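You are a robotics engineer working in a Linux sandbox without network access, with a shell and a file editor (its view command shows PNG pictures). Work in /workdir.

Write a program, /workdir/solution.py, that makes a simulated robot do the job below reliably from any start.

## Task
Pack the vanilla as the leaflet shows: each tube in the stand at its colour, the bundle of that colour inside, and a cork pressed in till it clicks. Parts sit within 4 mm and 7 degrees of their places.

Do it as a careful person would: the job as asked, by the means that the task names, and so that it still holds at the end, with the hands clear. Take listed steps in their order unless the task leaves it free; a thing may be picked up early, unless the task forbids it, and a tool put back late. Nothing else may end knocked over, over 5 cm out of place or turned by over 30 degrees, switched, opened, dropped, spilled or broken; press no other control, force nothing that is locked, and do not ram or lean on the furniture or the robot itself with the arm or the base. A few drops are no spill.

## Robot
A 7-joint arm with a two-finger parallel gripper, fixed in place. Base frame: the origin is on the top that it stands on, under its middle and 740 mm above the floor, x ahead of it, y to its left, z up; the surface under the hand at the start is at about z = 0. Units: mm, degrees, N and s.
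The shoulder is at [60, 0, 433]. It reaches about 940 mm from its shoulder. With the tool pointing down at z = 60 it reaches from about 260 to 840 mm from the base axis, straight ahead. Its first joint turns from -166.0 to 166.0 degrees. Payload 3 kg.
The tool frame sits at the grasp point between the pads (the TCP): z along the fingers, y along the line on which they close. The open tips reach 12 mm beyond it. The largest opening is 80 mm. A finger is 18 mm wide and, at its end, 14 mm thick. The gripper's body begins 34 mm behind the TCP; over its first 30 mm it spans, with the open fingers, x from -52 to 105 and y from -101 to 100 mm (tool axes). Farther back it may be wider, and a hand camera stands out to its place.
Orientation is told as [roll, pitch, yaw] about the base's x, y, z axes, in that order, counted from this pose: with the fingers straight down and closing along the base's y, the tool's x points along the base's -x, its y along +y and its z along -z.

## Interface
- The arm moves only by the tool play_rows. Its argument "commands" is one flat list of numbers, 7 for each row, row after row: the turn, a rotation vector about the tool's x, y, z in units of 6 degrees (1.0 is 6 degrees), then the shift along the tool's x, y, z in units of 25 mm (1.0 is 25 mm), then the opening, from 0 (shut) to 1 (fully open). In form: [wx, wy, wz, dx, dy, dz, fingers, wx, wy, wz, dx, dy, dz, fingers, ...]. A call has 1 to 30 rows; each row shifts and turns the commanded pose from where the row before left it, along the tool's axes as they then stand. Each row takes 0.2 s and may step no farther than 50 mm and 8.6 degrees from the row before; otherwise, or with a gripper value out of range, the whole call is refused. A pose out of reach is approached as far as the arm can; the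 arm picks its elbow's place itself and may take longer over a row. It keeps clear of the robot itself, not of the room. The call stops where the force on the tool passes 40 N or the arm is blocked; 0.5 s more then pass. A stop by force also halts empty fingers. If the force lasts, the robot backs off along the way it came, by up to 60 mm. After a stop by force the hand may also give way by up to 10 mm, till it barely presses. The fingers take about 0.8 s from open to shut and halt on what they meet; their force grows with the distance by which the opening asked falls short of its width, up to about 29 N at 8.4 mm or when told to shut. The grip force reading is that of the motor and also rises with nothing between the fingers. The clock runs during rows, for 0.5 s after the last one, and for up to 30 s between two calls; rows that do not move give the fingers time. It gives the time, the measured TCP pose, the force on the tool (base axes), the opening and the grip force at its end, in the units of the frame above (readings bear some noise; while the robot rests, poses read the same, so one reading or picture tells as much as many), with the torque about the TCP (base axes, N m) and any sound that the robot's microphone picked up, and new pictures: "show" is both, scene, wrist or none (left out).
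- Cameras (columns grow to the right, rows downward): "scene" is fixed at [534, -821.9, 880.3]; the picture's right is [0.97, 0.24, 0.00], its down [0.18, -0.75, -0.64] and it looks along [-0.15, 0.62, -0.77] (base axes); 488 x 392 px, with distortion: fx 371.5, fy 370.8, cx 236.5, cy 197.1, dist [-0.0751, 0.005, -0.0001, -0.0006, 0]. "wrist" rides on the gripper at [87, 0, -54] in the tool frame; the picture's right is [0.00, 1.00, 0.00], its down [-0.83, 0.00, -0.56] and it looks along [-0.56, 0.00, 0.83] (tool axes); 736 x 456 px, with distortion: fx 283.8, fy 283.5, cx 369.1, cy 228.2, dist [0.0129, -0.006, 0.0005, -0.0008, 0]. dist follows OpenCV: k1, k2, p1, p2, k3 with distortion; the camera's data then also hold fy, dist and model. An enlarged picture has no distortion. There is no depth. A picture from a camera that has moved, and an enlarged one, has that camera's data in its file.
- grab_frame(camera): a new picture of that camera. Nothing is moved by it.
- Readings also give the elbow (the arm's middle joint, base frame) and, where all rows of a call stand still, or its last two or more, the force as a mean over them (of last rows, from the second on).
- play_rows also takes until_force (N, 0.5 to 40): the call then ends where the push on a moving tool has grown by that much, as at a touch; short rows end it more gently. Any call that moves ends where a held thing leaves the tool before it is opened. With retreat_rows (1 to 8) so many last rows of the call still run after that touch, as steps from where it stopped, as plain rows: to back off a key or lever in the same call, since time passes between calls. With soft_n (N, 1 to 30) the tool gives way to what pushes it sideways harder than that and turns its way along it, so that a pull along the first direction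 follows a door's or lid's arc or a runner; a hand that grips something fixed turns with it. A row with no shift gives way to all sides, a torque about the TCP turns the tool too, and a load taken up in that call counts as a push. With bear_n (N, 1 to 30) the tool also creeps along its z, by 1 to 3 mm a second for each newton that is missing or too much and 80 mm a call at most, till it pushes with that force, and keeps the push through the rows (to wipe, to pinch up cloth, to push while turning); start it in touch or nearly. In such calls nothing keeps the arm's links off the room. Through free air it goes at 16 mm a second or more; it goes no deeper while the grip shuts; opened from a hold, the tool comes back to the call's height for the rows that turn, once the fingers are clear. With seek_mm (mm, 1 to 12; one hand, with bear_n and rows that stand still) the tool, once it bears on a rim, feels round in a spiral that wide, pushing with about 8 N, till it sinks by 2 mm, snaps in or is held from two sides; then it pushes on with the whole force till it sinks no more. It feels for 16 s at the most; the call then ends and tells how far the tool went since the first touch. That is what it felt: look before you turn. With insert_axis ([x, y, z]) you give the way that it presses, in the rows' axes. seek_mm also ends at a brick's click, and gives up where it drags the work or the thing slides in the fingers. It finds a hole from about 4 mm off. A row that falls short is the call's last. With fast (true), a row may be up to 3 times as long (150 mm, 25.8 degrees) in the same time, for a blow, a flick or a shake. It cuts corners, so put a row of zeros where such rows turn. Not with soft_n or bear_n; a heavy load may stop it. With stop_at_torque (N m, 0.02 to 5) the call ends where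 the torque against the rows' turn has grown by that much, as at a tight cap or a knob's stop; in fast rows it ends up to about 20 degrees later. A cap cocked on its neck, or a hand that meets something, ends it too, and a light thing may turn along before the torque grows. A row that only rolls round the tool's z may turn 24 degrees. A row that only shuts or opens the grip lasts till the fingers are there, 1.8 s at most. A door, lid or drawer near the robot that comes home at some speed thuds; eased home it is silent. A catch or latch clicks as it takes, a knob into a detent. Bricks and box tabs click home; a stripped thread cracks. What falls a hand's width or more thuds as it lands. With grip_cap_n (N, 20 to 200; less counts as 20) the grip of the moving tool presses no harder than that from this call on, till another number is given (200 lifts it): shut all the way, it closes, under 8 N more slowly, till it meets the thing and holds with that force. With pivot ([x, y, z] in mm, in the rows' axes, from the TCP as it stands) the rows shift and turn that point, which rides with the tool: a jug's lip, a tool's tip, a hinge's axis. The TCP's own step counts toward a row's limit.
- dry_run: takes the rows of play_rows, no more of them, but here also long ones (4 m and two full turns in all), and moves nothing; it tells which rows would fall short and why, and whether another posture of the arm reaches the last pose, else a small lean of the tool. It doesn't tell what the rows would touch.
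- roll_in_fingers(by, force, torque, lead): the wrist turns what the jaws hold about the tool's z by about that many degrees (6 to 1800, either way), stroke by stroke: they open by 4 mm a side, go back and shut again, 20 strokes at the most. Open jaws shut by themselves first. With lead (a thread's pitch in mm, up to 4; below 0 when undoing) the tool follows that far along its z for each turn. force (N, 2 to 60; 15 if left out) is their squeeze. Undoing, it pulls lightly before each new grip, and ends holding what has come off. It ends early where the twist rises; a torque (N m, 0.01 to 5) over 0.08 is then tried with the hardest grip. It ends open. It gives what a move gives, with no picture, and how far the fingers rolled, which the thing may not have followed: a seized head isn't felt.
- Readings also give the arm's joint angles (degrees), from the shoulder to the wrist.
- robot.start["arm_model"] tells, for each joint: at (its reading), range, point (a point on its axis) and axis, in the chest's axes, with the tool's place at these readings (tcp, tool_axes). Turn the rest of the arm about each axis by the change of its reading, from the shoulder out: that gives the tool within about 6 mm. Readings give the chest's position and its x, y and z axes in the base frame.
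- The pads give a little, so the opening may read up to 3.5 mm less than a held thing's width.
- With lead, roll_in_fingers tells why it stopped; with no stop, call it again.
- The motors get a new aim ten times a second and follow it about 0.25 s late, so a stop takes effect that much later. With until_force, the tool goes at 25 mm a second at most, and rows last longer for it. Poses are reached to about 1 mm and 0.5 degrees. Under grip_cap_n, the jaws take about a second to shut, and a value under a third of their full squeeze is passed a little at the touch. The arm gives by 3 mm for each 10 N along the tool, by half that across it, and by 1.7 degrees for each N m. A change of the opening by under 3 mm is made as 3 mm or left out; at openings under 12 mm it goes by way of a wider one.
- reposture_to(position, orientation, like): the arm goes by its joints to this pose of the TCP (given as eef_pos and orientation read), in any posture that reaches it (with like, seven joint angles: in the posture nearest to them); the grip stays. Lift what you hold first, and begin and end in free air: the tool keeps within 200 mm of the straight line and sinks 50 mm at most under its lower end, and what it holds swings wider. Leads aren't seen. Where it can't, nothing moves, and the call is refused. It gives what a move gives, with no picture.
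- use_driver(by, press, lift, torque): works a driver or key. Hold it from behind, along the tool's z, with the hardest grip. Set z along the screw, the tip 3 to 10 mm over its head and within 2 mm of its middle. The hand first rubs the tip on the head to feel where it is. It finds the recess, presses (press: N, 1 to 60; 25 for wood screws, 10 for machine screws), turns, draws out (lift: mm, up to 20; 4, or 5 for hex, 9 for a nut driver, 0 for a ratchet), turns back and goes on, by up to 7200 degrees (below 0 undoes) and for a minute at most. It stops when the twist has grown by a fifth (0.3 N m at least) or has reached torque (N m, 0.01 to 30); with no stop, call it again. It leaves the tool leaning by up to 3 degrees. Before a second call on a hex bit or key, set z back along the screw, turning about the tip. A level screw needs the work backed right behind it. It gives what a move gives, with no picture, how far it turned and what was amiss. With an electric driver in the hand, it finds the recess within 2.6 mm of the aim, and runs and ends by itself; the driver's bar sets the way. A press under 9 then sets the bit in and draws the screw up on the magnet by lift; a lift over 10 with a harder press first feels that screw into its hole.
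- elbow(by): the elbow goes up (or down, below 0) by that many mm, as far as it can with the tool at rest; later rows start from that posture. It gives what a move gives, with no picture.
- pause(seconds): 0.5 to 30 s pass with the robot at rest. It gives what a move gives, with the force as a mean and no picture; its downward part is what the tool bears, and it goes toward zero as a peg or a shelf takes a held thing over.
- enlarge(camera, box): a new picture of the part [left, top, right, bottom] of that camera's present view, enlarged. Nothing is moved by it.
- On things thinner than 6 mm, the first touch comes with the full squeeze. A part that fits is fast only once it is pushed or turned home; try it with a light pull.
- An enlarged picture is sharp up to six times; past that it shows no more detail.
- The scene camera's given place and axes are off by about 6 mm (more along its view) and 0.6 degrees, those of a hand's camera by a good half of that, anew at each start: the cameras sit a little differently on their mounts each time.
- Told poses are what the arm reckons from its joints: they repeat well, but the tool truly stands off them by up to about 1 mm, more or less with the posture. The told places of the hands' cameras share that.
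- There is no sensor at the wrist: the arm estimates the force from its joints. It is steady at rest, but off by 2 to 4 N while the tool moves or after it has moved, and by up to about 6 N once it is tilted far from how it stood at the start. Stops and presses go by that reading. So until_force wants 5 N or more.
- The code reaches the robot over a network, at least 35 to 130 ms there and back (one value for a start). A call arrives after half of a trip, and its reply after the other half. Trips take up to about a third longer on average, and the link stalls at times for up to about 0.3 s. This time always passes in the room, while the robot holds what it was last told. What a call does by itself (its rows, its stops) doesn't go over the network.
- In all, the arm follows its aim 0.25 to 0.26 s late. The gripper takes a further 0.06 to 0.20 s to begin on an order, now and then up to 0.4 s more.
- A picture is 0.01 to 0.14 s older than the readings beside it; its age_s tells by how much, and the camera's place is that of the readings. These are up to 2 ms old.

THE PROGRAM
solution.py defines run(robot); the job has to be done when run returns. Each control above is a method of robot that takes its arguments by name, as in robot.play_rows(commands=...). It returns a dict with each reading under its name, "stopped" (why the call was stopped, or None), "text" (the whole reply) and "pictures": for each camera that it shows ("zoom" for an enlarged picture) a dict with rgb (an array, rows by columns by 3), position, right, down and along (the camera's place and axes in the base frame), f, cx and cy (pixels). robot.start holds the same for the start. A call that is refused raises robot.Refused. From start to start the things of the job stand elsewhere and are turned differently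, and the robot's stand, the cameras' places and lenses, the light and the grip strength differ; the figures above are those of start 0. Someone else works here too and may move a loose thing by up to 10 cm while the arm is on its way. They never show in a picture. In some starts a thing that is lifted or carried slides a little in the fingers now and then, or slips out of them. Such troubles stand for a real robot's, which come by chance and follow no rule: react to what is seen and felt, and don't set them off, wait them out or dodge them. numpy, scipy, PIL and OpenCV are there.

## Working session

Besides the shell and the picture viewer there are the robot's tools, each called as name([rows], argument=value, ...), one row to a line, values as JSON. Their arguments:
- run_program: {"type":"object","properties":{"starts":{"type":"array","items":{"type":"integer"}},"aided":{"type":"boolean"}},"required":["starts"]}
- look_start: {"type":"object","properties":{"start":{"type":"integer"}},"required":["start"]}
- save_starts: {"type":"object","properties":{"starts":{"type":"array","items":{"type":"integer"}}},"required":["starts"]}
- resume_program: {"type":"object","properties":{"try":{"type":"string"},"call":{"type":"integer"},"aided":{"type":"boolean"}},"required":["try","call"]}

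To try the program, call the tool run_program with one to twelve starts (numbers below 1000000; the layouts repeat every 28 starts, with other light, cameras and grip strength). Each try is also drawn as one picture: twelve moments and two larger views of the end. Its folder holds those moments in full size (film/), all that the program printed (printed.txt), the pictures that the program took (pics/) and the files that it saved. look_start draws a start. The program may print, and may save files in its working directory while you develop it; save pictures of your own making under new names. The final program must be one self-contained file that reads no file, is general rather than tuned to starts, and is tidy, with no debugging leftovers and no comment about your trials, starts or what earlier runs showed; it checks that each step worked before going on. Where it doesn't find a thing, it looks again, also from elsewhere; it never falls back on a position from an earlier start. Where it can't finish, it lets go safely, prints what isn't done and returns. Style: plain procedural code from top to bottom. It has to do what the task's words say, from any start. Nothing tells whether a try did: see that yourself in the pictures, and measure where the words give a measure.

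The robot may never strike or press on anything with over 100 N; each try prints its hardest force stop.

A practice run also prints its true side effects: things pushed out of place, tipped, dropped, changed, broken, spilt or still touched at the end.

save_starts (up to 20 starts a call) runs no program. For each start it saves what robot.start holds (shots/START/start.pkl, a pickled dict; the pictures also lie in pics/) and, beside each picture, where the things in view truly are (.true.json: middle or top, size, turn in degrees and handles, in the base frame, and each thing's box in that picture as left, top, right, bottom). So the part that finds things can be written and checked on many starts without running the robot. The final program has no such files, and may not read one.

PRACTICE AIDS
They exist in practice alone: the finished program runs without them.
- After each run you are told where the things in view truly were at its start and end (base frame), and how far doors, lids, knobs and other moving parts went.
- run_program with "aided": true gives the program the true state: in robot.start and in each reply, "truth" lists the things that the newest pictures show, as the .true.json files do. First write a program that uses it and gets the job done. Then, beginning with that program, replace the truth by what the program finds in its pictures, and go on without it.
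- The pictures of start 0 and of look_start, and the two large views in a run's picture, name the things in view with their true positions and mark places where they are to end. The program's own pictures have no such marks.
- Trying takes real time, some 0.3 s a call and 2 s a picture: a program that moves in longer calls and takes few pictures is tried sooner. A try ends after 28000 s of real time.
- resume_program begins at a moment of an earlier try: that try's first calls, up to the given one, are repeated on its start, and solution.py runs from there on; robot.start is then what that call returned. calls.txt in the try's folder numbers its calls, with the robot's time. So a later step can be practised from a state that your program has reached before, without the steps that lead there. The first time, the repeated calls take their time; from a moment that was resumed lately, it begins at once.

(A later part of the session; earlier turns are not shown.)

```bash
cd /workdir; cat src/30_sight*
```

```text
COLOURS = ("red", "yellow", "green", "blue")
WOOD = np.array([0.19, -0.34, 4.4])
PALETTE = {  # log(red / green), log(blue / green) and log brightness of each kind of surface
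    "red": [(1.05, -0.1, 4.0), (0.85, -0.15, 2.9), (0.65, -0.1, 4.1), (0.62, -0.14, 3.3), (0.48, -0.08, 4.4)],
    "yellow": [(0.16, -1.25, 4.3), (0.12, -1.0, 3.3), (0.14, -0.85, 3.9)],
    "green": [(-0.55, -0.5, 3.9), (-0.55, -0.5, 3.0), (-0.28, -0.3, 3.9), (-0.3, -0.35, 3.3)],
    "blue": [(-0.45, 0.55, 4.0), (-0.45, 0.45, 3.0), (-0.28, 0.32, 4.1), (-0.35, 0.25, 3.4)],
    "lid": [(0.23, -0.12, 3.7), (0.3, -0.23, 3.55), (0.13, -0.04, 3.95), (0.33, -0.23, 3.95), (0.09, -0.03, 4.15)],
    "bark": [(0.4, -0.5, 3.1), (0.31, -0.42, 2.75), (0.3, -0.2, 3.0)],
    "black": [(0.0, 0.0, 2.1)],
    "pale": [(0.0, -0.03, 5.3), (0.0, -0.03, 4.7), (0.03, -0.14, 4.5)],
    "orange": [(0.5, -1.2, 4.4), (0.45, -0.9, 4.6)],
    "wood": [(0.19, -0.34, 4.7), (0.19, -0.35, 4.25), (0.19, -0.36, 3.75), (0.3, -0.5, 4.2)],
    "grey": [(-0.02, 0.04, 3.9), (-0.02, 0.04, 3.2), (-0.26, -0.04, 4.2), (-0.26, -0.04, 3.5)]}
MIXES = {"brown": ("lid", "bark"), "gloss": ("lid", "grey"), "glass": COLOURS + ("lid", "pale", "grey")}
TINTS = list(PALETTE) + list(MIXES)
HOLES = dict(zip(COLOURS, (-99.0, -33.0, 33.0, 99.0)))
STAND_TOP, HOLE_FLOOR, TUBE_LENGTH, BUNDLE_LENGTH, TIE, CORK_HEIGHT = 34.0, 8.0, 150.0, 126.0, 33.5, 27.0
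LEAFLET_LEAN = turn(0, np.radians(63))
LYING = turn(1, np.pi / 2)
RESTS = {  # the ways in which a thing can rest, before it is shifted and turned on the table
    "tube": [frame(), frame([0, 0, 15], LYING)],
    "bundle": [frame([0, 0, 22], LYING), frame([0, 0, 9], LYING), frame([0, 0, STAND_TOP + 9], LYING)],
    "cork": [frame(), frame([0, 0, CORK_HEIGHT], turn(1, np.pi)), frame([0, 0, 11], turn(1, np.radians(70)))]}


def patch(tint, corners, count=4):
    """A flat face as (tint, points along its outline, the outline's steps), counter-clockwise from the front."""
    corners = np.array(corners, float)
    steps = (np.roll(corners, -1, 0) - corners) / count
    points = corners[:, None] + (np.arange(count)[:, None] + 0.5) * steps[:, None]
    return tint, points.reshape(-1, 3), np.repeat(steps, count, 0)


def drum(tint, low, high, radius, eye, ends=True, count=5):
    """The outline of a cylinder about z as seen from the eye; without ends, that of a band round it."""
    bearing, height = np.arctan2(eye[:, 1:2], eye[:, :1]), eye[:, 2:]
    half = np.arccos(np.minimum(1, radius / (norm(eye[:, :2])[:, None] + 1e-6)))
    under = np.where(ends & (height < low), 2 * half - 2 * np.pi, 2 * half)
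    over = np.where(ends & (height > high), 2 * np.pi - 2 * half, -2 * half)
    points, steps = [], []
    for start, sweep, z, rise, n in ((-half, under, low, 0, 10), (half, 0 * half, low, high - low, count),
                                     (half, over, high, 0, 10), (-half, 0 * half, high, low - high, count)):
        share = (np.arange(n) + 0.5) / n
        x, y = radius * np.cos(bearing + start + sweep * share), radius * np.sin(bearing + start + sweep * share)
        points.append(np.stack([x, y, z + rise * share + 0 * x], -1))
        steps.append(np.stack([-y * sweep, x * sweep, rise + 0 * x], -1) / n)
    return tint, np.concatenate(points, 1), np.concatenate(steps, 1)


def faces(thing, eye):
    """A thing's faces in its own axes, each with a weight; the first is the one to look for."""
    if thing.kind == "stand":
        mark = np.array([[-20, -34, STAND_TOP], [20, -34, STAND_TOP], [20, -23, STAND_TOP], [-20, -23, STAND_TOP]])
        return ([(1, patch(colour, mark + [x, 0, 0])) for colour, x in HOLES.items()]
                + [(0.3, patch("black", rings([STAND_TOP - 1], 15.8, 16) + [x, 0, 0], 1)) for x in HOLES.values()])
    if thing.kind == "leaflet":
        return [(1, patch("pale", np.array([[-210, 0, 0], [210, 0, 0], [210, 297, 0], [-210, 297, 0]]) @ LEAFLET_LEAN.T, 10))]
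    if thing.kind == "tube":
        return [(1, drum(thing.colour, 36, 66, 15, eye, False)), (0.35, drum("glass", 0, TUBE_LENGTH, 14.9, eye, count=12))]
    if thing.kind == "bundle":
        return ([(1, drum(thing.colour, z - 5.8, z + 5.8, 8.85, eye, False)) for z in (-TIE, TIE)]
                + [(0.3, drum("brown", 6 - TIE, TIE - 6, 8, eye, False))])
    if thing.kind == "cork":
        rise = (eye[:, 2:] - 26) / norm(eye)[:, None]
        tint, points, steps = drum("wood", 1.2, np.clip(13 - 16 * rise, 2, 13), 11.7, eye, False)
        stem = tint, np.delete(points, np.s_[15:25], 1), np.delete(steps, np.s_[15:25], 1)
        if thing.held:
            return [(0.6, drum("brown", 12.6, 23.9, 16.8, eye, False)), (0.5 * (rise < 0.7), stem),
                    (0.5 * (rise > 0), drum("gloss", 26.2, 26.3, 15, eye))]
        return [(0.8, drum("brown", 12.6, 25, 16.8, eye)), (0.4 * (rise < -0.1), stem),
                (0.4 * (rise > 0.35), drum("lid", 24, 25, 16.8, eye))]
    if thing.kind == "mug":
        return [(1, drum("pale", 0, 95, 39, eye))]
    return [(1, drum("orange", 25, 45, 33, eye))]


def outline(thing, poses, eye):
    """For each pose: points on the thing's edges, the way out across each, its length as seen, and the tints inside."""
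    eye = apply(np.linalg.inv(poses), [eye])[:, 0]
    parts = faces(thing, eye)
    points, steps = (np.concatenate([np.broadcast_to(face[k], (len(poses),) + face[k].shape[-2:]) for _, face in parts], 1)
                     for k in (1, 2))
    weights = np.concatenate([weight * np.ones((len(poses), face[1].shape[-2])) for weight, face in parts], 1)
    tints = np.concatenate([np.full(face[1].shape[-2], TINTS.index(face[0])) for _, face in parts])
    sight = points - eye[:, None]
    out = np.cross(sight / norm(sight)[..., None], steps) @ np.swapaxes(poses[:, :3, :3], -1, -2)
    return apply(poses, points), out / (norm(out)[..., None] + 1e-9), weights * norm(out), tints


def colour_features(rgb):
    logs = np.log(cv2.GaussianBlur(rgb.astype(np.float32), (0, 0), 0.6) + 6)
    return logs @ np.array([[1, 0, 1 / 3], [-1, -1, 1 / 3], [0, 1, 1 / 3]], np.float32)


def colour_cast(pictures):
    """How the camera and the light shift the colours, judged by the wooden table."""
    features = np.vstack([colour_features(picture["rgb"])[::6, ::6].reshape(-1, 3) for picture in pictures])
    middle = WOOD
    for _ in range(5):
        middle = np.median(features[(np.abs(features - middle) < [0.13, 0.15, 0.6]).all(1)], 0)
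    return middle - WOOD


def view_of(picture, cast, mount, tool, opening):
    """A picture as a pinhole view with a map of how much each pixel belongs to each tint; NaN on the fingers."""
    rgb, f, centre = picture["rgb"], picture["f"], np.array([picture["cx"], picture["cy"]])
    if "dist" in picture:
        lens, plain = (np.array([[f, 0, centre[0]], [0, fy, centre[1]], [0, 0, 1]]) for fy in (picture["fy"], f))
        grid = cv2.initUndistortRectifyMap(lens, np.array(picture["dist"], float), None, plain, rgb.shape[1::-1], cv2.CV_32F)
        rgb = cv2.remap(rgb, *grid, cv2.INTER_LINEAR, borderMode=cv2.BORDER_REPLICATE)
    features = colour_features(rgb) - cast.astype(np.float32)
    scale = np.array([0.09, 0.09, 0.3], np.float32)
    maps = np.zeros((len(TINTS),) + rgb.shape[:2], np.float32)
    planes = np.ascontiguousarray(np.moveaxis(features / scale, -1, 0))
    for k, samples in enumerate(PALETTE.values()):
        for sample in samples:
            distance = sum((plane - value) ** 2 for plane, value in zip(planes, np.float32(sample) / scale))
            maps[k] += 1 / np.square(np.square(1 + distance / 6))
    total = maps.sum(0)
    for mix, tints in MIXES.items():
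        maps[TINTS.index(mix)] = sum(maps[TINTS.index(tint)] for tint in tints)
    axes = Rotation.from_matrix(np.column_stack([picture["right"], picture["down"], picture["along"]])).as_matrix()
    view = SimpleNamespace(pose=frame(picture["position"], axes) @ mount, f=f, centre=centre, features=features,
                           planes=np.moveaxis(cv2.GaussianBlur(rgb.astype(np.float32), (0, 0), 0.6), -1, 0).copy())
    for side in (1, -1):
        for low, high in (([-11, 0, -10], [12, 17, 15]), ([-12, 8, -34], [13, 30, -4])):
            paint(total, view, apply(tool, (skin(low, high, 99) + [0, opening / 2, 0]) * [1, side, 1]), np.nan)
    view.maps = maps / total
    return view


def pixels(view, points):
    seen = (points - view.pose[:3, 3]) @ view.pose[:3, :3]
    return view.f * seen[..., :2] / np.maximum(seen[..., 2:], 1e-3) + view.centre


def grain(view, points):
    """The size of a pixel at these points."""
    return np.maximum((points - view.pose[:3, 3]) @ view.pose[:3, 2], 1) / view.f


def shares(view, tints, points):
    """How much the picture shows these tints at these points; NaN where they are out of sight."""
    u, v = np.moveaxis(pixels(view, points), -1, 0)
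    return ndimage.map_coordinates(view.maps, [np.broadcast_to(tints, u.shape), v, u], order=1, cval=np.nan)


def colours(view, points):
    """The picture's red, green and blue at these points."""
    u, v = np.moveaxis(pixels(view, points), -1, 0)
    return np.stack([ndimage.map_coordinates(plane, [v, u], order=1, mode="nearest") for plane in view.planes], -1)


def unlike(a, b):
    """How clearly two colours differ, from 0 to 1, with more regard for hue than for brightness."""
    change = (a - b) / (a + b + 24)
    hue = change - change.mean(-1, keepdims=True)
    size = (change ** 2).mean(-1) + 9 * (hue ** 2).mean(-1)
    return size / (size + 0.08 ** 2)


def paint(image, view, points, value):
    """Fills the part of the image that the hull of these points covers."""
    if (grain(view, points) > 10 / view.f).all():
        cv2.fillConvexPoly(image, cv2.convexHull(np.clip(pixels(view, points), -9000, 9000).astype(np.int32)), value)


def match(thing, poses, view, gap=0.8, plain=0.0):
    """For each pose: the mean contrast across the thing's edges, and the length of edge that is in sight.

    The contrast is that of the thing's own tints and, for the share given by plain, that of any two colours."""
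    points, out, lengths, tints = outline(thing, poses, view.pose[:3, 3])
    out = out * np.maximum(gap, 1.5 * grain(view, points))[..., None]
    contrast = shares(view, tints, points - out) - shares(view, tints, points + 1.5 * out)
    if plain:
        contrast += plain * (unlike(colours(view, points - out), colours(view, points + out)) - contrast)
    seen = (lengths * np.isfinite(contrast)).sum(1)
    return np.nansum(lengths * contrast, 1) / (seen + 1e-6), seen


def edge_points(thing, pose, view, reach):
    """Model points, with the planes through the camera in which the picture shows their edges, and weights."""
    points, out, lengths, tints = outline(thing, pose[None], view.pose[:3, 3])
    points, out, lengths = points[0], out[0], lengths[0]
    pitch = np.maximum(0.5 * grain(view, points), reach / 16)[:, None]
    offsets = np.arange(-22, 23) * pitch
    spots = points[:, None] + offsets[..., None] * out[:, None]
    drop = -4 * ndimage.gaussian_filter1d(shares(view, tints[:, None], spots), 1.6, axis=1, order=1, truncate=3)
    profile = ndimage.gaussian_filter1d(colours(view, spots), 1.0, axis=1)
    ahead, behind = (ndimage.shift(profile, [0, by, 0], order=0, mode="nearest") for by in (-2, 2))
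    slope = norm(np.gradient(profile, axis=1))
    crest = slope >= ndimage.maximum_filter1d(slope, 3, axis=1)
    strength = np.nan_to_num(crest * unlike(ahead, behind) * np.clip(0.35 + 1.5 * drop, 0, 1))
    peak = (strength * np.exp(-0.5 * (offsets / np.maximum(reach, 3 * pitch)) ** 2)).argmax(1)[:, None]
    around = slope ** 3 * (np.abs(np.arange(45) - peak) <= 2) + 1e-12
    rays = points + out * ((around * offsets).sum(1) / around.sum(1))[:, None] - view.pose[:3, 3]
    normals = out - rays * ((out * rays).sum(1) / norm(rays) ** 2)[:, None]
    trust = np.clip(2.5 * np.take_along_axis(strength, peak, 1)[:, 0] - 0.15, 0, 1)
    weights = np.sqrt(lengths / 20) * trust / (0.25 + 0.3 * grain(view, points))
    return apply(np.linalg.inv(pose), points), normals @ view.pose[:3, :3], weights


def nudge(values):
    """A small change of pose from three shifts and a rotation vector."""
    return frame(values[:3], Rotation.from_rotvec(values[3:]).as_matrix())


def fit(thing, pose, views, base, play, reach=5.0, mount_play=np.zeros(6)):
    """The pose that fits the thing's edges to the views, and the matching change to the camera's mount.

    The thing may shift and turn in the axes of base by about as much as play allows."""
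    play = np.concatenate([play, mount_play])
    free, inner = np.flatnonzero(play), np.linalg.inv(base) @ pose

    def unpack(values):
        change = np.zeros(12)
        change[free] = values * play[free]
        return base @ nudge(change[:6]) @ inner, nudge(change[6:])

    def misfit(values, edges):
        tried, mount = unpack(values)
        misses = [(apply(np.linalg.inv(view.pose @ mount) @ tried, points) * normals).sum(1) * weights
                  for view, (points, normals, weights) in zip(views, edges)]
        misses = np.concatenate(misses)
        return np.concatenate([misses / (1 + (misses / 0.3 / width) ** 2) ** 0.35, values])

    values = np.zeros(len(free))
    for width in (reach, reach, reach / 2, reach / 4, reach / 4):
        pose, mount = unpack(values)
        moved = [SimpleNamespace(**{**vars(view), "pose": view.pose @ mount}) for view in views]
        edges = [edge_points(thing, pose, view, width) for view in moved]
        values = optimize.least_squares(misfit, values, args=(edges,), method="lm", xtol=1e-4, ftol=1e-4, max_nfev=150).x
    return unpack(values)


def upright(pose):
    return abs(pose[2, 2]) > 0.97


def key_point(thing):
    return faces(thing, np.array([[0.0, 0.0, 500.0]]))[0][1][1].reshape(-1, 3).mean(0) * (
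        1 if thing.kind in ("stand", "leaflet") else UP)


def settle(thing, pose, view, loose=False):
    """Fits a resting thing to the view, as (evidence, contrast, pose); a loose fit lets it also lean or lie higher."""
    base = frame(apply(pose, [key_point(thing)])[0], turn(2, np.arctan2(pose[1, 2], pose[0, 2])))
    turns = thing.kind in ("stand", "leaflet") or not upright(pose)
    size = 10 if thing.kind == "leaflet" else 1
    play = [20, 20, 10 * loose, 0, 0.15 * loose, 0.3 * turns]
    pose = fit(thing, pose, [view], base, play, 3 + 2 * size)[0]
    contrast, seen = (value[0] for value in match(thing, pose[None], view, 0.8 * size))
    return (contrast - 0.3) * seen, contrast, pose


def sightings(thing, view, hidden, possible):
    """Poses at which the view shows such a thing, as (evidence, contrast, pose), from the blobs of its tint."""
    size = {"leaflet": 10.0, "mug": 2.0, "orange": 2.0}.get(thing.kind, 1.0)
    key, eye = key_point(thing), view.pose[:3, 3]
    tint = TINTS.index(faces(thing, np.ones((1, 3)))[0][1][0])
    mask = cv2.morphologyEx(np.uint8(view.maps[tint] > (0.3 if thing.kind == "tube" else 0.55)), cv2.MORPH_CLOSE, np.ones((3, 3)))
    for other in hidden:
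        points, out, _, tints = outline(other, other.pose[None], eye)
        if tint in tints and other.kind != "leaflet":
            paint(mask, view, (points + 3 * out)[0, tints == tint], 0)
    _, _, stats, middles = cv2.connectedComponentsWithStats(mask)
    grid = np.array([[x, y, 0] for x in range(-2, 3) for y in range(-2, 3)]) * 4.0 * size
    found = []
    for area, middle in zip(stats[1:, cv2.CC_STAT_AREA], middles[1:]):
        ray = view.pose[:3, :3] @ [*(middle - view.centre) / view.f, 1]
        for unusual, rest in enumerate(RESTS.get(thing.kind, [frame()])):
            spot = eye + ray * (apply(rest, [key])[0, 2] - eye[2]) / min(ray[2], -1e-3)
            if not 30 * size ** 2 < area * grain(view, spot) ** 2 < 2200 * size ** 2 or not possible(spot):
                continue
            round_one = upright(rest) and thing.kind not in ("stand", "leaflet")
            poses = frame(axes=turn(2, np.linspace(0, 2 * np.pi, 1 if round_one else 90, endpoint=False))) @ rest
            poses = shifted(poses, spot - apply(poses, [key])[:, 0])
            if len(poses) > 1 and thing.kind != "leaflet":
                contrast, seen = match(thing, poses, view, 3.5)
                poses = poses[np.argsort(-(contrast - 0.1) * seen)[:12]]
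            for spread, keep in ((1, 8), (0.35, 1)):
                poses = shifted(np.repeat(poses, len(grid), 0), np.tile(spread * grid, (len(poses), 1)))
                contrast, seen = match(thing, poses, view, (1 + 2.5 * spread) * size)
                poses = poses[np.argsort(-(contrast - 0.1) * seen)[:keep]]
            if contrast.max() < 0.3:
                continue
            evidence, contrast, pose = settle(thing, poses[0], view)
            found.append((evidence * (0.85 if unusual else 1), contrast, pose))
            if not upright(rest) and thing.kind != "cork" and contrast > 0.3 and grain(view, spot) < 1.2:
                evidence, contrast, pose = settle(thing, pose, view, loose=True)
                found.append((evidence * 0.75, contrast, pose))
    return sorted(found, key=lambda sighting: -sighting[0])


def stitched(tiles):
    """One picture from four enlarged quarters of the same view."""
    f = tiles[0]["f"]
    corner = np.array([tiles[0]["cx"], tiles[0]["cy"]])
    maps = [np.array([[f / t["f"], 0, corner[0] - t["cx"] * f / t["f"]], [0, f / t["f"], corner[1] - t["cy"] * f / t["f"]]]) for t in tiles]
    size = (maps[3] @ [*tiles[3]["rgb"].shape[1::-1], 1]).astype(int) - 3
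    rgb = np.zeros((size[1], size[0], 3), np.uint8)
    for tile, matrix in zip(tiles, maps):
        cv2.warpAffine(tile["rgb"], matrix, size, rgb, cv2.INTER_LINEAR, cv2.BORDER_TRANSPARENT)
    return {**tiles[3], "rgb": rgb, "f": f, "cx": corner[0], "cy": corner[1]}
```

```bash
cd /workdir; cat src/40_move* src/50_look*
```

```text
BODIES = {  # each round thing's extent along its axis, and its radius
    "tube": (0, TUBE_LENGTH, 15), "bundle": (-BUNDLE_LENGTH / 2, BUNDLE_LENGTH / 2, 9.5), "cork": (0, CORK_HEIGHT, 17),
    "mug": (0, 97, 78), "orange": (0, 72, 40)}
FIXTURES = [  # the table, the robot's plate with its foot and post, and the robot's trunk
    solid(frame([0, 0, -50]), [3000, 3000, 50]), solid(frame([-30, 45, 85]), [180, 165, 15]),
    solid(frame([0, 0, 35]), [0, 0, 35], 100), solid(frame([-160, 170, 700]), [0, 0, 600], 32),
    solid(frame([20, 0, 130]), [40, 25, 30], 72), solid(frame([60, 0, 215]), [0, 0, 115], 66),
    solid(frame([60, 0, 415]), [0, 0, 85], 105)]


def obstacles(job, but=None):
    """All that is known to stand about, as solids."""
    sheet = job.leaflet.pose
    solids = FIXTURES + [
        solid(sheet @ frame(axes=LEAFLET_LEAN) @ frame([0, 149, -26]), [213, 151, 30]),
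        solid(sheet @ frame([0, 165, 133]), [213, 32, 133]), solid(sheet @ frame([0, 300, 600]), [2000, 100, 800]),
        solid(shifted(job.stand.pose, STAND_TOP / 2 * UP), [135, 38, STAND_TOP / 2])]
    for thing in job.things:
        if thing.bed is not None:
            solids += [solid(thing.bed @ frame([0, 0, 3]), [60, 30, 4])]
            solids += [solid(thing.bed @ frame([x, 0, 7]), [7, 34, 7]) for x in (-TIE, TIE)]
        if thing.pose is not None and not thing.held and thing is not but:
            low, high, radius = BODIES[thing.kind]
            solids.append(solid(thing.pose @ frame([0, 0, (low + high) / 2]), [0, 0, (high - low) / 2], radius))
    return solids


def load_shape(job):
    """Balls, in the tool's axes, that fill what the hand holds."""
    for thing in job.things:
        if thing.held:
            low, high, radius = BODIES[thing.kind]
            line = np.linspace(low + 0.7 * radius, high - 0.7 * radius, 12)[:, None] * UP
            return balls(apply(np.linalg.inv(thing.grip), line), radius + 1)
    return np.zeros((0, 4))


def note(job, reply):
    """Takes over the readings of a reply and tells whether the move ran to its end."""
    axes = Rotation.from_euler("xyz", reply["orientation"], degrees=True).as_matrix() @ DOWN_AXES
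    job.tool, job.q = frame(reply["eef_pos"], axes), np.radians(reply["joint angles"])
    job.width, job.push = reply["gripper_width"], reply["contact_force"][2]
    job.heard += str(reply.get("heard", ""))
    for thing in job.things:
        if thing.held:
            thing.pose = job.tool @ np.linalg.inv(thing.grip)
            if job.opening == 0 and job.width < 6:
                lose(thing)
                raise RuntimeError(f"the {thing.name} slipped out of the fingers")
    return not reply.get("stopped")


def lose(thing):
    """Forgets where a thing is, but not where to begin looking for it."""
    thing.last, thing.pose, thing.held, thing.placed = thing.pose[:3, 3], None, False, False


def play(job, rows, **options):
    rows = np.column_stack([rows, np.full(len(rows), job.opening / 80)])
    return all(note(job, job.robot.play_rows(commands=rows[first:first + 30].ravel().tolist(), **options))
               for first in range(0, len(rows), 30))


def set_fingers(job, opening):
    job.opening = opening
    play(job, np.zeros((1, 6)))


def glide(job, goal, step=15.0, **options):
    """Moves the tool straight to the goal, by at most the step in each row; tells whether it got there."""
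    twist, way = rotation_vector(job.tool[:3, :3].T @ goal[:3, :3]), goal[:3, 3] - job.tool[:3, 3]
    count = int(max(norm(way) / step, np.degrees(norm(twist)) / 4)) + 1
    axes = job.tool[:3, :3] @ Rotation.from_rotvec(np.outer(np.arange(count) / count, twist)).as_matrix()
    rows = np.column_stack([np.tile(np.degrees(twist) / 6, (count, 1)), way @ axes / 25]) / count
    return play(job, np.vstack([rows, np.zeros(6)]), **options)


def swing(job, goal, stretch=0.9):
    """Moves the arm by its joints to a posture, in stretches short enough to be accepted and gone straight."""
    for q in np.linspace(job.q, goal, int(np.abs(goal - job.q).max() / stretch) + 2)[1:]:
        tool = tool_at(q)
        orientation = Rotation.from_matrix(tool[:3, :3] @ DOWN_AXES).as_euler("xyz", degrees=True)
        try:
            reply = job.robot.reposture_to(position=tool[:3, 3].tolist(), orientation=orientation.tolist(),
                                           like=np.degrees(q).tolist())
        except job.robot.Refused as refusal:
            if stretch < 0.15:
                raise RuntimeError(f"a move was refused: {refusal}") from refusal
            swing(job, q, stretch / 3)
            continue
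        if not note(job, reply):
            raise RuntimeError(f"a move was stopped: {reply['stopped']}")


def travel(job, goal):
    """Takes the arm to a posture, round all that stands about."""
    way = joint_path(job.q, goal, hand_shape(job.width, load_shape(job)), obstacles(job), job.chance)
    if way is None:
        raise RuntimeError("there is no free way for the arm")
    for posture in way:
        swing(job, posture)
    play(job, np.zeros((1, 6)))
CAMERA = np.array([87.0, 0.0, -54.0])
QUARTERS = ([0, 0, 376, 233], [360, 0, 736, 233], [0, 223, 376, 456], [360, 223, 736, 456])
SURVEY_BEARINGS = (55, 0, -55, -90, -28, 28, 90)
SEATS = {"tube": HOLE_FLOOR, "bundle": HOLE_FLOOR + 6 + BUNDLE_LENGTH / 2, "cork": HOLE_FLOOR + TUBE_LENGTH - 12}
HUES = dict(zip(COLOURS, ([1, 0, 0], [0, -1, 0], [-0.7, -0.7, 0], [-0.6, 0.8, 0])))


def new_thing(kind, slot=None):
    colour = None if kind == "cork" else slot
    return SimpleNamespace(kind=kind, colour=colour, name=f"{colour} {kind}" if colour else kind, slot=slot, pose=None,
                           last=None, grain=np.inf, evidence=0, bed=None, grip=None, held=False, placed=False)


def seat(job, thing):
    """The pose in which a thing is to end."""
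    return job.stand.pose @ frame([HOLES[thing.slot], 0, SEATS[thing.kind]])


def spot_of(thing, pose):
    return apply(pose, [key_point(thing)])[0]


def on_table(job, point):
    """Whether a thing of the job can be here: over this table, and neither in nor behind the leaflet."""
    x, y, z = apply(np.linalg.inv(job.leaflet.pose), [point])[0]
    return norm(point[:2]) < 1080 and abs(x) < 720 and -650 < y < 230 and not (abs(x) < 212 and y > z / 2 - 8)


def snap(job):
    picture = job.robot.grab_frame(camera="wrist")["pictures"]["wrist"]
    return view_of(picture, job.cast, job.mount, job.tool, job.width)


def track_stand(job, view):
    """Brings the stand's pose up to date and tells whether the view shows it well."""
    stand = job.stand
    evidence, _, pose = settle(stand, stand.pose, view)
    if evidence < 120:
        near = sightings(stand, view, [], lambda spot: norm(spot - spot_of(stand, stand.pose)) < 200)
        evidence, _, pose = near[0] if near else (0, 0, None)
    if evidence < 120:
        return False
    sight = view.pose[:3, 3] - pose[:3, 3]
    if norm(sight) ** 2 / sight[2] < 480 or apart(pose, stand.pose) > 6:
        stand.pose = pose
    for thing in job.things:
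        if thing.placed:
            thing.pose = seat(job, thing)
    return True


def take_sighting(thing, evidence, pose, view):
    """Sets a thing's pose from a sighting, unless a closer look has already shown it on that line of sight."""
    spot = spot_of(thing, pose)
    if thing.pose is not None:
        offset = norm(pixels(view, spot) - pixels(view, spot_of(thing, thing.pose))) * grain(view, spot)
        if offset < 10 and grain(view, spot) > 1.3 * thing.grain:
            return
        if thing.kind == "bundle" and pose[:3, 2] @ thing.pose[:3, 2] < 0:
            pose = pose @ frame(axes=DOWN_AXES)
        pose = aligned(thing.pose, pose)
    thing.pose, thing.grain, thing.evidence = pose, grain(view, spot), evidence
    if thing.kind == "bundle":
        bed = frame([*pose[:2, 3], 0], turn(2, np.arctan2(pose[1, 2], pose[0, 2])))
        thing.bed = bed if 17 < pose[2, 3] < 28 and abs(pose[2, 2]) < 0.08 else None


def best_sightings(job, alike, view):
    """Where the view shows things of one sort, as (evidence, pose); less proof is needed where one is known to be."""
    hidden = [job.stand] + [thing for thing in job.things if thing.held or thing.placed]
    anywhere = sightings(alike[0], view, hidden, lambda spot: on_table(job, spot))
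    found = [(evidence, pose) for evidence, contrast, pose in anywhere if evidence > 13 and contrast > 0.4]
    for thing in alike:
        if thing.pose is not None and 0.1 < grain(view, spot_of(thing, thing.pose)) < 1:
            evidence, _, pose = settle(thing, thing.pose, view)
            contrast, seen = match(thing, pose[None], view, plain=0.5)
            if contrast[0] > 0.45 and seen[0] > 40 and apart(pose, thing.pose) < 8:
                found.append((max(evidence, 10) * 1.1, pose))
    best = []
    for evidence, pose in sorted(found, key=lambda sighting: -sighting[0]):
        if all(norm(spot_of(alike[0], pose) - spot_of(alike[0], other)) > 28 for _, other in best):
            best.append((evidence, pose))
    return best[:len(alike) + 1]


def mismatch(thing, evidence, pose):
    """How unlikely it is that a sighting is of this thing; endless if the thing is better known to be far from it."""
    if thing.pose is None:
        return 30 - evidence / 100
    distance = norm(spot_of(thing, pose) - spot_of(thing, thing.pose))
    if distance < 25:
        return distance / 10 - evidence / 10
    return distance / 10 + 40 + thing.evidence - evidence if evidence > thing.evidence * (0.5 if distance < 130 else 1) else np.inf


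def notice(job, view):
    """Brings the poses of the loose things up to date, and returns those that the view shows."""
    track_stand(job, view)
    loose, seen = [thing for thing in job.things if not (thing.held or thing.placed)], []
    for name in sorted({thing.name for thing in loose}):
        alike = [thing for thing in loose if thing.name == name]
        found = best_sightings(job, alike, view)
        costs = np.array([[mismatch(thing, *sighting) for sighting in found] for thing in alike])
        for _ in range(min(costs.shape)):
            j, k = np.unravel_index(costs.argmin(), costs.shape)
            if np.isfinite(costs[j, k]):
                take_sighting(alike[j], *found[k], view)
                seen.append(alike[j])
            costs[j], costs[:, k] = np.inf, np.inf
    return seen


def look(job, points, distance, slant, earlier=(), but=None):
    """A view of the points from about this far and this slant, from another side than the earlier views; or None."""
    points, solids = np.array(points, float), obstacles(job)
    bearings, slants = (grid.ravel() for grid in np.meshgrid(np.radians(np.arange(0, 360, 15)), np.radians([-12, 0, 14])))
    axes = turn(2, bearings) @ turn(1, -np.radians(slant - 26) - slants) @ DOWN_AXES
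    eyes = points.mean(0) - distance * axes @ turn(1, np.radians(-26)) @ UP
    costs, entries = rate_poses(frame(eyes - axes @ CAMERA, axes), hand_shape(job.width, load_shape(job)), solids, job.q)
    lines = points[:, None] + np.linspace(0.06, 0.9, 24)[:, None] * (eyes[:, None, None] - points[:, None])
    costs += 6 * (clearance(lines, 0.0, obstacles(job, but)) < 4).mean(1) + 3 * np.abs(slants) + job.chance.uniform(0, 0.2, len(costs))
    for view in earlier:
        costs += 1.5 * (1 + axes[:, :, 1] @ view.pose[:3, 0]) ** 2
    if not np.isfinite(costs.min()):
        return None
    travel(job, entries[costs.argmin()])
    return snap(job)


def stand_marks(job):
    return apply(job.stand.pose, [[x, -28, STAND_TOP + 2] for x in HOLES.values()])


def survey(job):
    """Looks over the table from high up; finds the stand and the leaflet, and returns the pictures."""
    glide(job, shifted(job.tool, max(1, 450 - job.tool[2, 3]) * UP), 35)
    side, shots = 1 if job.tool[1, 3] > 0 else -1, []
    for bearing in SURVEY_BEARINGS:
        swing(job, np.radians([side * bearing, -25, 0, 117, 0, 104, 0]))
        play(job, np.zeros((2, 6)))
        tiles = [job.robot.enlarge(camera="wrist", box=box)["pictures"]["zoom"] for box in QUARTERS]
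        shots.append((stitched(tiles), job.tool))
        if len(shots) < 3:
            continue
        job.cast = colour_cast([picture for picture, _ in shots])
        views = [view_of(picture, job.cast, job.mount, tool, job.width) for picture, tool in shots]
        for thing, reach in ((job.stand, 1000), (job.leaflet, 650)):
            middle = np.zeros(3) if thing is job.stand else job.stand.pose[:3, 3]
            found = [sighting for view in views for sighting in sightings(thing, view, [], lambda spot: norm(spot - middle) < reach)]
            evidence, _, pose = max(found, key=lambda sighting: sighting[0], default=(0, 0, None))
            if evidence < 180:
                break
            thing.pose = pose
        else:
            return views
    raise RuntimeError("the stand and the leaflet are nowhere to be seen")


def calibrate(job, views):
    """Finds how the wrist camera really sits from three sides of the stand, and takes stock of all the views."""
    sides = []
    for distance in (330, 250, 290, 330, 290, 330):
        view = look(job, apply(job.stand.pose, [[0, -15, STAND_TOP]]), distance, 26, sides)
        before = job.stand.pose
        if view and track_stand(job, view):
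            sides = sides + [view] if apart(before, job.stand.pose) < 25 else [view]
        if len(sides) == 3:
            break
    else:
        raise RuntimeError("the stand can't be seen from close by")
    stand = job.stand
    stand.pose, job.mount = fit(stand, stand.pose, sides, stand.pose, [20, 20, 0, 0, 0, 0.3], 8, [3, 3, 3, 0.007, 0.007, 0.007])
    for view in views + sides:
        view.pose = view.pose @ job.mount
        notice(job, view)


def search(job, wanted):
    """Looks over the table, part by part and from two sides, until the wanted things are found."""
    spots = apply(job.leaflet.pose, [[x, y, 0] for x in (-450, -150, 150, 450) for y in (-440, -150)] + [[-380, 80, 0], [380, 80, 0]])
    start = job.stand.pose[:3, 3] if wanted[0].last is None else wanted[0].last * [1, 1, 0]
    spots = [start] + sorted(spots, key=lambda spot: norm(spot - start))
    views = [[] for _ in spots]
    for _, k in itertools.product(range(2), range(len(spots))):
        if all(thing.pose is not None for thing in wanted):
            break
        try:
            view = look(job, [spots[k] + 40 * UP], 400, 32, views[k])
        except RuntimeError as trouble:
            print(f"While searching: {trouble}.")
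            continue
        if view:
            views[k].append(view)
            notice(job, view)
    return all(thing.pose is not None for thing in wanted)


def find(job, thing):
    """Gets a close look at a loose thing, wherever it is by now."""
    for _ in range(4):
        if thing.pose is None and not search(job, [thing]):
            break
        views = []
        for distance in (250, 350):
            view = look(job, [spot_of(thing, thing.pose)], distance, 34, views, thing)
            if view and any(thing is other for other in notice(job, view)):
                return
            views += [view] if view else []
        lose(thing)
    raise LookupError(f"the {thing.name} is nowhere to be seen")


def measure_load(job, thing, view):
    """Finds how the held thing sits between the fingers, where it may have slid or turned; tells whether it shows."""
    base = frame(job.tool[:3, 3], thing.pose[:3, :3])
    inner = np.linalg.inv(base) @ thing.pose
    slide = 12 if thing.kind == "cork" else 45
    across, lengthwise, tilt = (grid.ravel() for grid in np.meshgrid(
        np.arange(-9, 10, 3), np.arange(-slide, slide + 1, 3), np.radians(np.arange(-45, 46, 2.5))))
    poses = base @ frame(axes=turn(1, tilt)) @ frame(np.column_stack([across, 0 * tilt, lengthwise])) @ inner
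    contrast, seen = match(thing, poses, view, 1.2, 0.5)
    likely = (contrast - 0.2) * seen * np.exp(-np.abs(across) / 40 - np.abs(lengthwise) / 150 - np.abs(tilt) / 2)
    fits = [fit(thing, thing.pose, [view], base, [0.7, 1, 0.7, 0.01, 0.015, 0], 2)[0]]
    fits += [fit(thing, pose, [view], frame(job.tool[:3, 3], pose[:3, :3]), [8, 1, 12, 0.01, 0.25, 0], 3)[0]
             for pose in [thing.pose, *poses[np.argsort(-likely)[:5]]]]
    contrast, seen = match(thing, np.array(fits), view, 0.4, 0.8)
    evidence = (contrast - 0.2) * seen * [1 if k == 0 else 0.88 - apart(pose, thing.pose) / 400 for k, pose in enumerate(fits)]
    if contrast[evidence.argmax()] > 0.3:
        thing.pose = fits[evidence.argmax()]
        thing.grip = np.linalg.inv(thing.pose) @ job.tool
    return contrast[evidence.argmax()] > 0.3


def shows_seated(job, thing, view):
    """Whether the view shows the thing in its place in the stand."""
    pose = seat(job, thing)
    if thing.kind != "bundle":
        _, contrast, fitted = settle(thing, pose, view)
        return contrast > 0.3 and apart(fitted, pose) < 4
    towards = view.pose[:3, 3] - pose[:3, 3]
    front = along(pose[:3, 3], UP) @ frame(axes=turn(2, np.arctan2(towards[1], towards[0])))
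    u, v = pixels(view, apply(front, [[8, y, TIE + z] for z in range(-20, 21, 2) for y in (-4, 0, 4)])).T
    hue = ndimage.map_coordinates(view.features @ HUES[thing.colour], [v, u], order=1, cval=np.nan).reshape(-1, 3).mean(1)
    return hue[6:15].max() - max(hue[:6].min(), hue[15:].min()) > 0.08


def confirm(job, things):
    """Looks at the stand, from more sides if need be, and returns those of the things that don't show in their places."""
    views = []
    for distance in (310, 280, 350):
        if not things:
            break
        spots = [spot_of(thing, seat(job, thing)) + TIE * UP * (thing.kind == "bundle") for thing in things]
        view = look(job, np.vstack([stand_marks(job), spots, spots]), distance, 36, views, things[0])
        if view:
            views.append(view)
            notice(job, view)
            things = [thing for thing in things if not shows_seated(job, thing, view)]
    return things
```

```bash
cd /workdir; cat src/60_job*
```

```text
RIM = HOLE_FLOOR + TUBE_LENGTH
BACK_OFF = 55.0
SPINS = frame(axes=turn(2, np.radians(np.arange(0, 360, 12))))
WIDTHS = {"tube": 29.5, "bundle": 18.0, "cork": 33.5}
OPENINGS = {"tube": (54, 42), "bundle": (36, 28), "cork": (56, 44)}
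GRIPS = {  # cost, the tool's lean from the thing's axis, and the TCP's place across and along that axis
    "tube": [(abs(lean) / 30, lean, 0, 128) for lean in (0, -15, -30, -42, -54)]
            + [(2 + abs(lean + 50) / 20, lean, -3, 122) for lean in (-45, -60, -75)]
            + [(3, -48, -7, 139), (4, -62, -3, 104), (5, -75, -3, 92), (6, -90, -3, 75), (7, -90, -3, 45)],
    "bundle": [(extra + abs(lean + 45) / 20, lean, across, height) for lean in (-45, -33, -60, -75, -90)
               for extra, across, height in ((0, -8.5, 34), (2, -6, 50), (3, -6, 12))],
    "cork": [(abs(lean) / 25, lean, 0, 25) for lean in (0, 15, -15, 30, -30, 45, -45)]
            + [(3 + abs(lean) / 25, lean, -6 * np.sign(lean), 20) for lean in (50, -50, 70, -70, 90)]
            + [(3, lean, 0, 13) for lean in (130, -130)]}


def destination(job, thing):
    """Where a thing goes: its pose, the height of the mouth that it enters, and how low the TCP may go."""
    return SimpleNamespace(pose=seat(job, thing), mouth=STAND_TOP if thing.kind == "tube" else RIM,
                           lowest=RIM + 19 if thing.kind == "bundle" else 0, final=True)


def height_to_clear(thing, pose, mouth):
    """How far a thing at this pose has to rise for its underside to come level with the mouth."""
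    low, high, radius = BODIES[thing.kind]
    return mouth - pose[2, 3] - min(low * pose[2, 2], high * pose[2, 2]) + radius * norm(pose[:2, 2])


def plan_taking(job, thing, pose, grip, solids):
    """The best way to get this grip on a thing at this pose, as (cost, tool pose, posture before it, opening)."""
    ends = [pose[:3, 2], -pose[:3, 2]] if thing.kind == "bundle" else [pose[:3, 2]]
    tools = (along(pose[:3, 3], ends)[:, None] @ SPINS @ grip).reshape(-1, 4, 4)
    for extra, opening in enumerate(OPENINGS[thing.kind]):
        costs, entries = rate_poses(tools, hand_shape(opening), solids, job.q, (-BACK_OFF * tools[:, :3, 2], 60 * UP))
        costs += extra + job.chance.uniform(0, 0.1, len(costs))
        if np.isfinite(costs.min()):
            break
    return costs.min(), tools[costs.argmin()], entries[costs.argmin()], opening


def plan_putting(job, thing, goal, grip, solids):
    """The best way to bring a thing in this grip to the goal, as (cost, posture above it)."""
    tools = along(goal.pose[:3, 3], goal.pose[:3, 2]) @ SPINS @ grip
    lifts = np.maximum(0, goal.lowest - tools[:, 2, 3])
    tools = shifted(tools, lifts[:, None] * UP)
    rises = (height_to_clear(thing, goal.pose, goal.mouth) + 30 - lifts)[:, None] * UP
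    costs, entries = rate_poses(tools, hand_shape(WIDTHS[thing.kind] + 12), solids, job.q, (rises, -BACK_OFF * tools[:, :3, 2]))
    costs[lifts > (np.inf if goal.final else 6)] = np.inf
    return costs.min(), entries[costs.argmin()]


def plan_carrying(job, thing, pose, goal):
    """The best grip for taking a thing from this pose to the goal, with the plan for taking it; or None."""
    solids, best, plan = obstacles(job, thing), np.inf, None
    for cost, lean, across, height in sorted(GRIPS[thing.kind]):
        if cost + 4 > best:
            break
        grip = frame([across, 0, height], turn(1, np.radians(lean)) @ DOWN_AXES)
        taking, tool, entry, opening = plan_taking(job, thing, pose, grip, solids)
        if cost + taking < best:
            cost += taking + plan_putting(job, thing, goal, grip, solids)[0]
            if cost < best:
                best, plan = cost, SimpleNamespace(cost=cost, grip=grip, tool=tool, entry=entry, opening=opening, goal=goal)
    return plan


def layovers(job, thing):
    """Free places on the table, well within reach, where a thing may be put down to be taken anew."""
    solids, rests = obstacles(job, thing)[1:], [rest for rest in RESTS[thing.kind] if rest[2, 3] < 16]
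    spots = apply(job.leaflet.pose, job.chance.uniform([-480, -500, 0], [480, -40, 0], (400, 3)))
    room = clearance(spots[:, None] + 5 * UP, 120.0, solids)
    for spot in spots[np.argsort(np.abs(norm(spots - SHOULDER * [1, 1, 0]) - 480) - 4 * room)[:24]]:
        pose = frame(spot, turn(2, job.chance.uniform(0, 2 * np.pi))) @ rests[job.chance.integers(len(rests))]
        middle = apply(pose, [np.mean(BODIES[thing.kind][:2]) * UP])[0]
        yield SimpleNamespace(pose=shifted(pose, (spot - middle) * [1, 1, 0]), mouth=15, lowest=18, final=False)


def foreseen(job, thing):
    """The job as it will stand when it is this thing's turn."""
    turn_of = [other is thing for other in job.things].index(True)
    earlier = [SimpleNamespace(**{**vars(other), "pose": seat(job, other)}) for other in job.things[:turn_of]]
    return SimpleNamespace(**{**vars(job), "things": earlier + job.things[turn_of:]})


def plan_move(job, thing, aside):
    """A plan that brings a loose thing to its place, or else to a layover from which it can get there."""
    plan = None if aside else plan_carrying(job, thing, thing.pose, destination(job, thing))
    for layover in layovers(job, thing):
        if plan:
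            break
        plan = plan_carrying(job, thing, thing.pose, layover)
        if plan and not plan_carrying(foreseen(job, thing), thing, layover.pose, destination(job, thing)):
            plan = None
    if not plan:
        raise RuntimeError(f"the hand can't get at the {thing.name}")
    return plan


def take(job, thing, aside):
    """Picks a loose thing up and returns the goal that the grip suits."""
    find(job, thing)
    for _ in range(4):
        plan = plan_move(job, thing, aside)
        held_at = np.linalg.inv(thing.pose) @ plan.tool
        set_fingers(job, plan.opening)
        travel(job, plan.entry)
        if not any(thing is other for other in notice(job, snap(job))):
            raise RuntimeError(f"the {thing.name} isn't where it was")
        tool = thing.pose @ held_at
        ways_in = shifted(np.tile(tool, (6, 1, 1)), np.outer(np.linspace(0, -BACK_OFF, 6), tool[:3, 2]))
        if apart(tool, plan.tool) < 12 and hand_clearance(ways_in, hand_shape(plan.opening), obstacles(job, thing)).min() > 0:
            break
    else:
        raise RuntimeError(f"the {thing.name} doesn't show in one place twice")
    arrived = glide(job, ways_in[3], 12) and glide(job, tool, 4, until_force=8)
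    if not arrived and apart(job.tool, tool) > 5:
        raise RuntimeError(f"the fingers met something on the way to the {thing.name}")
    set_fingers(job, 0)
    if abs(job.width - WIDTHS[thing.kind]) > 4:
        set_fingers(job, plan.opening)
        raise RuntimeError(f"the fingers didn't close on the {thing.name}")
    thing.held, thing.grip = True, plan.grip
    glide(job, shifted(job.tool, 60 * UP), 10)
    return plan.goal


def hover(job, thing, goal):
    """Brings the held thing over the goal, and returns the tool pose that sets it there."""
    for _ in range(4):
        cost, entry = plan_putting(job, thing, goal, thing.grip, obstacles(job))
        if not np.isfinite(cost):
            raise RuntimeError(f"the {thing.name} can't be put there as it is held")
        travel(job, entry)
        grip, before, view = thing.grip, goal.pose, snap(job)
        if not measure_load(job, thing, view):
            raise RuntimeError(f"the {thing.name} doesn't show between the fingers")
        if goal.final and track_stand(job, view):
            goal.pose = seat(job, thing)
        if apart(grip, thing.grip) + apart(before, goal.pose) < 10:
            tool = aligned(thing.pose, goal.pose) @ thing.grip
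            return shifted(tool, max(0, goal.lowest - tool[2, 3]) * UP)
    raise RuntimeError(f"the {thing.name} doesn't keep still in the fingers")


def put(job, thing, goal):
    """Lowers the held thing into its goal, and lets go once it is in."""
    tool = hover(job, thing, goal)
    depth = height_to_clear(thing, tool @ np.linalg.inv(thing.grip), goal.mouth)
    glide(job, shifted(tool, (depth + 5) * UP), 5, until_force=8)
    if goal.final and thing.kind == "bundle":
        glide(job, tool, 4, until_force=6)
        home = job.tool[2, 3] - tool[2, 3] < depth / 2
    else:
        for seeking in (False, True):
            if seeking:
                play(job, np.zeros((5, 6)), bear_n=8, seek_mm=5, insert_axis=(-UP @ job.tool[:3, :3]).tolist())
                tool = shifted(job.tool, (goal.pose[2, 3] - thing.pose[2, 3]) * UP)
            glide(job, shifted(tool, -5 * UP * goal.final), 2, until_force=7)
            measure_load(job, thing, snap(job))
            home = abs(thing.pose[2, 3] - goal.pose[2, 3]) < (4.5 if goal.final else 12)
            if home or not goal.final or thing.pose[2, 3] < goal.pose[2, 3]:
                break
    if not home:
        raise RuntimeError(f"the {thing.name} didn't go in")
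    thing.held, thing.placed, thing.pose, thing.grain = False, goal.final, goal.pose, np.inf
    set_fingers(job, WIDTHS[thing.kind] + 12)
    glide(job, job.tool @ frame(-BACK_OFF * UP), 12)


def press(job, cork):
    """Presses a cork that sits in its tube home with the shut fingers; tells whether it clicked."""
    tools = seat(job, cork) @ SPINS @ frame((CORK_HEIGHT + 12) * UP, DOWN_AXES)
    set_fingers(job, 0)
    costs, entries = rate_poses(tools, hand_shape(0), obstacles(job, cork), job.q, (35 * UP,))
    if not np.isfinite(costs.min()):
        raise RuntimeError("the hand can't get over the cork")
    travel(job, entries[costs.argmin()])
    tool = tools[costs.argmin()]
    glide(job, shifted(tool, 14 * UP), 8)
    glide(job, shifted(tool, -3 * UP), 2, until_force=7)
    for _ in range(16):
        if "snap" in job.heard or job.push > 34 or job.tool[2, 3] < tool[2, 3] - 4:
            break
        if not play(job, [[0, 0, 0, 0, 0, 1.5 / 25], [0] * 6]):
            break
    glide(job, shifted(job.tool, 55 * UP), 12)
    return "snap" in job.heard


def recover(job):
    """Gets the hand out of a tight spot, straight up, and gives what fell the time to come to rest."""
    try:
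        if job.tool[2, 3] < 260:
            glide(job, shifted(job.tool, 50 * UP), 10)
        note(job, job.robot.pause(seconds=2))
    except RuntimeError as trouble:
        print(f"While backing off: {trouble}.")


def set_aside(job, thing):
    """Puts the held thing down on a free part of the table."""
    for layover in layovers(job, thing):
        if np.isfinite(plan_putting(job, thing, layover, thing.grip, obstacles(job))[0]):
            return put(job, thing, layover)
    raise RuntimeError(f"there is no place to put the {thing.name} down")


def let_go(job, thing):
    """Frees the hand of what it still holds: at a free place, or else by lowering it till it rests on something."""
    for _ in range(3):
        try:
            return set_aside(job, thing)
        except RuntimeError as trouble:
            print(f"While putting down: {trouble}.")
            recover(job)
        if not thing.held:
            return
    thing.held = False
    glide(job, shifted(job.tool, (15 - job.tool[2, 3]) * UP), 4, until_force=7)
    set_fingers(job, WIDTHS[thing.kind] + 12)
    glide(job, job.tool @ frame(-BACK_OFF * UP), 12)


def move(job, thing, aside=False):
    """Brings a loose thing to its place, or only aside, with fresh attempts after setbacks; tells whether it got there."""
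    failures, goal = 0, None
    for _ in range(14):
        try:
            if not thing.held:
                failures, goal, job.heard = 0, take(job, thing, aside), ""
            if failures < 3:
                put(job, thing, goal)
            else:
                set_aside(job, thing)
            if aside or thing.placed:
                return True
        except RuntimeError as trouble:
            print(f"Setback: {trouble}.")
            if thing.placed:
                return True
            failures += 1
            recover(job)
        except LookupError as trouble:
            print(f"Setback: {trouble}.")
            break
    if thing.held:
        let_go(job, thing)
    return False


def pack(job, thing):
    """Puts one thing in its place and checks it there; tells whether that is done."""
    for _ in range(5):
        try:
            if not thing.placed and not move(job, thing):
                break
            clicked = thing.kind != "cork" or "snap" in job.heard or press(job, thing)
            if confirm(job, [thing]) and "snap" not in job.heard:
                lose(thing)
                if not search(job, [thing]):
                    thing.pose, thing.placed = seat(job, thing), True
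                    thing.placed = not confirm(job, [thing])
            if clicked and thing.placed:
                return True
        except RuntimeError as trouble:
            print(f"Setback: {trouble}.")
            recover(job)
    return False


def make_room(job, parts):
    """Moves aside, while it still can be got at, whatever the filled stand would hem in."""
    for thing in parts:
        if thing.pose is not None and thing.kind != "tube":
            later = plan_carrying(foreseen(job, thing), thing, thing.pose, destination(job, thing))
            if not later or later.cost > 9:
                now = plan_carrying(job, thing, thing.pose, destination(job, thing))
                if now and (not later or now.cost < later.cost - 2):
                    move(job, thing, aside=True)


def run(robot):
    parts = [new_thing(kind, slot) for kind in ("tube", "bundle", "cork") for slot in COLOURS]
    job = SimpleNamespace(robot=robot, stand=new_thing("stand"), leaflet=new_thing("leaflet"), mount=np.eye(4), opening=80,
                          things=parts + [new_thing("mug"), new_thing("orange")], heard="", chance=np.random.default_rng(0))
    undone = list(range(len(parts)))
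    try:
        note(job, robot.start)
        calibrate(job, survey(job))
        search(job, parts)
        make_room(job, parts)
        for k, thing in enumerate(parts):
            if k - len(COLOURS) not in undone and pack(job, thing):
                undone.remove(k)
    except (RuntimeError, robot.Refused) as trouble:
        print(f"Stopping: {trouble}.")
    for k in undone:
        print(f"Not done: the {parts[k].kind} at {parts[k].slot}.")
    if not undone:
        print("All four tubes are in the stand, filled and corked.")
```

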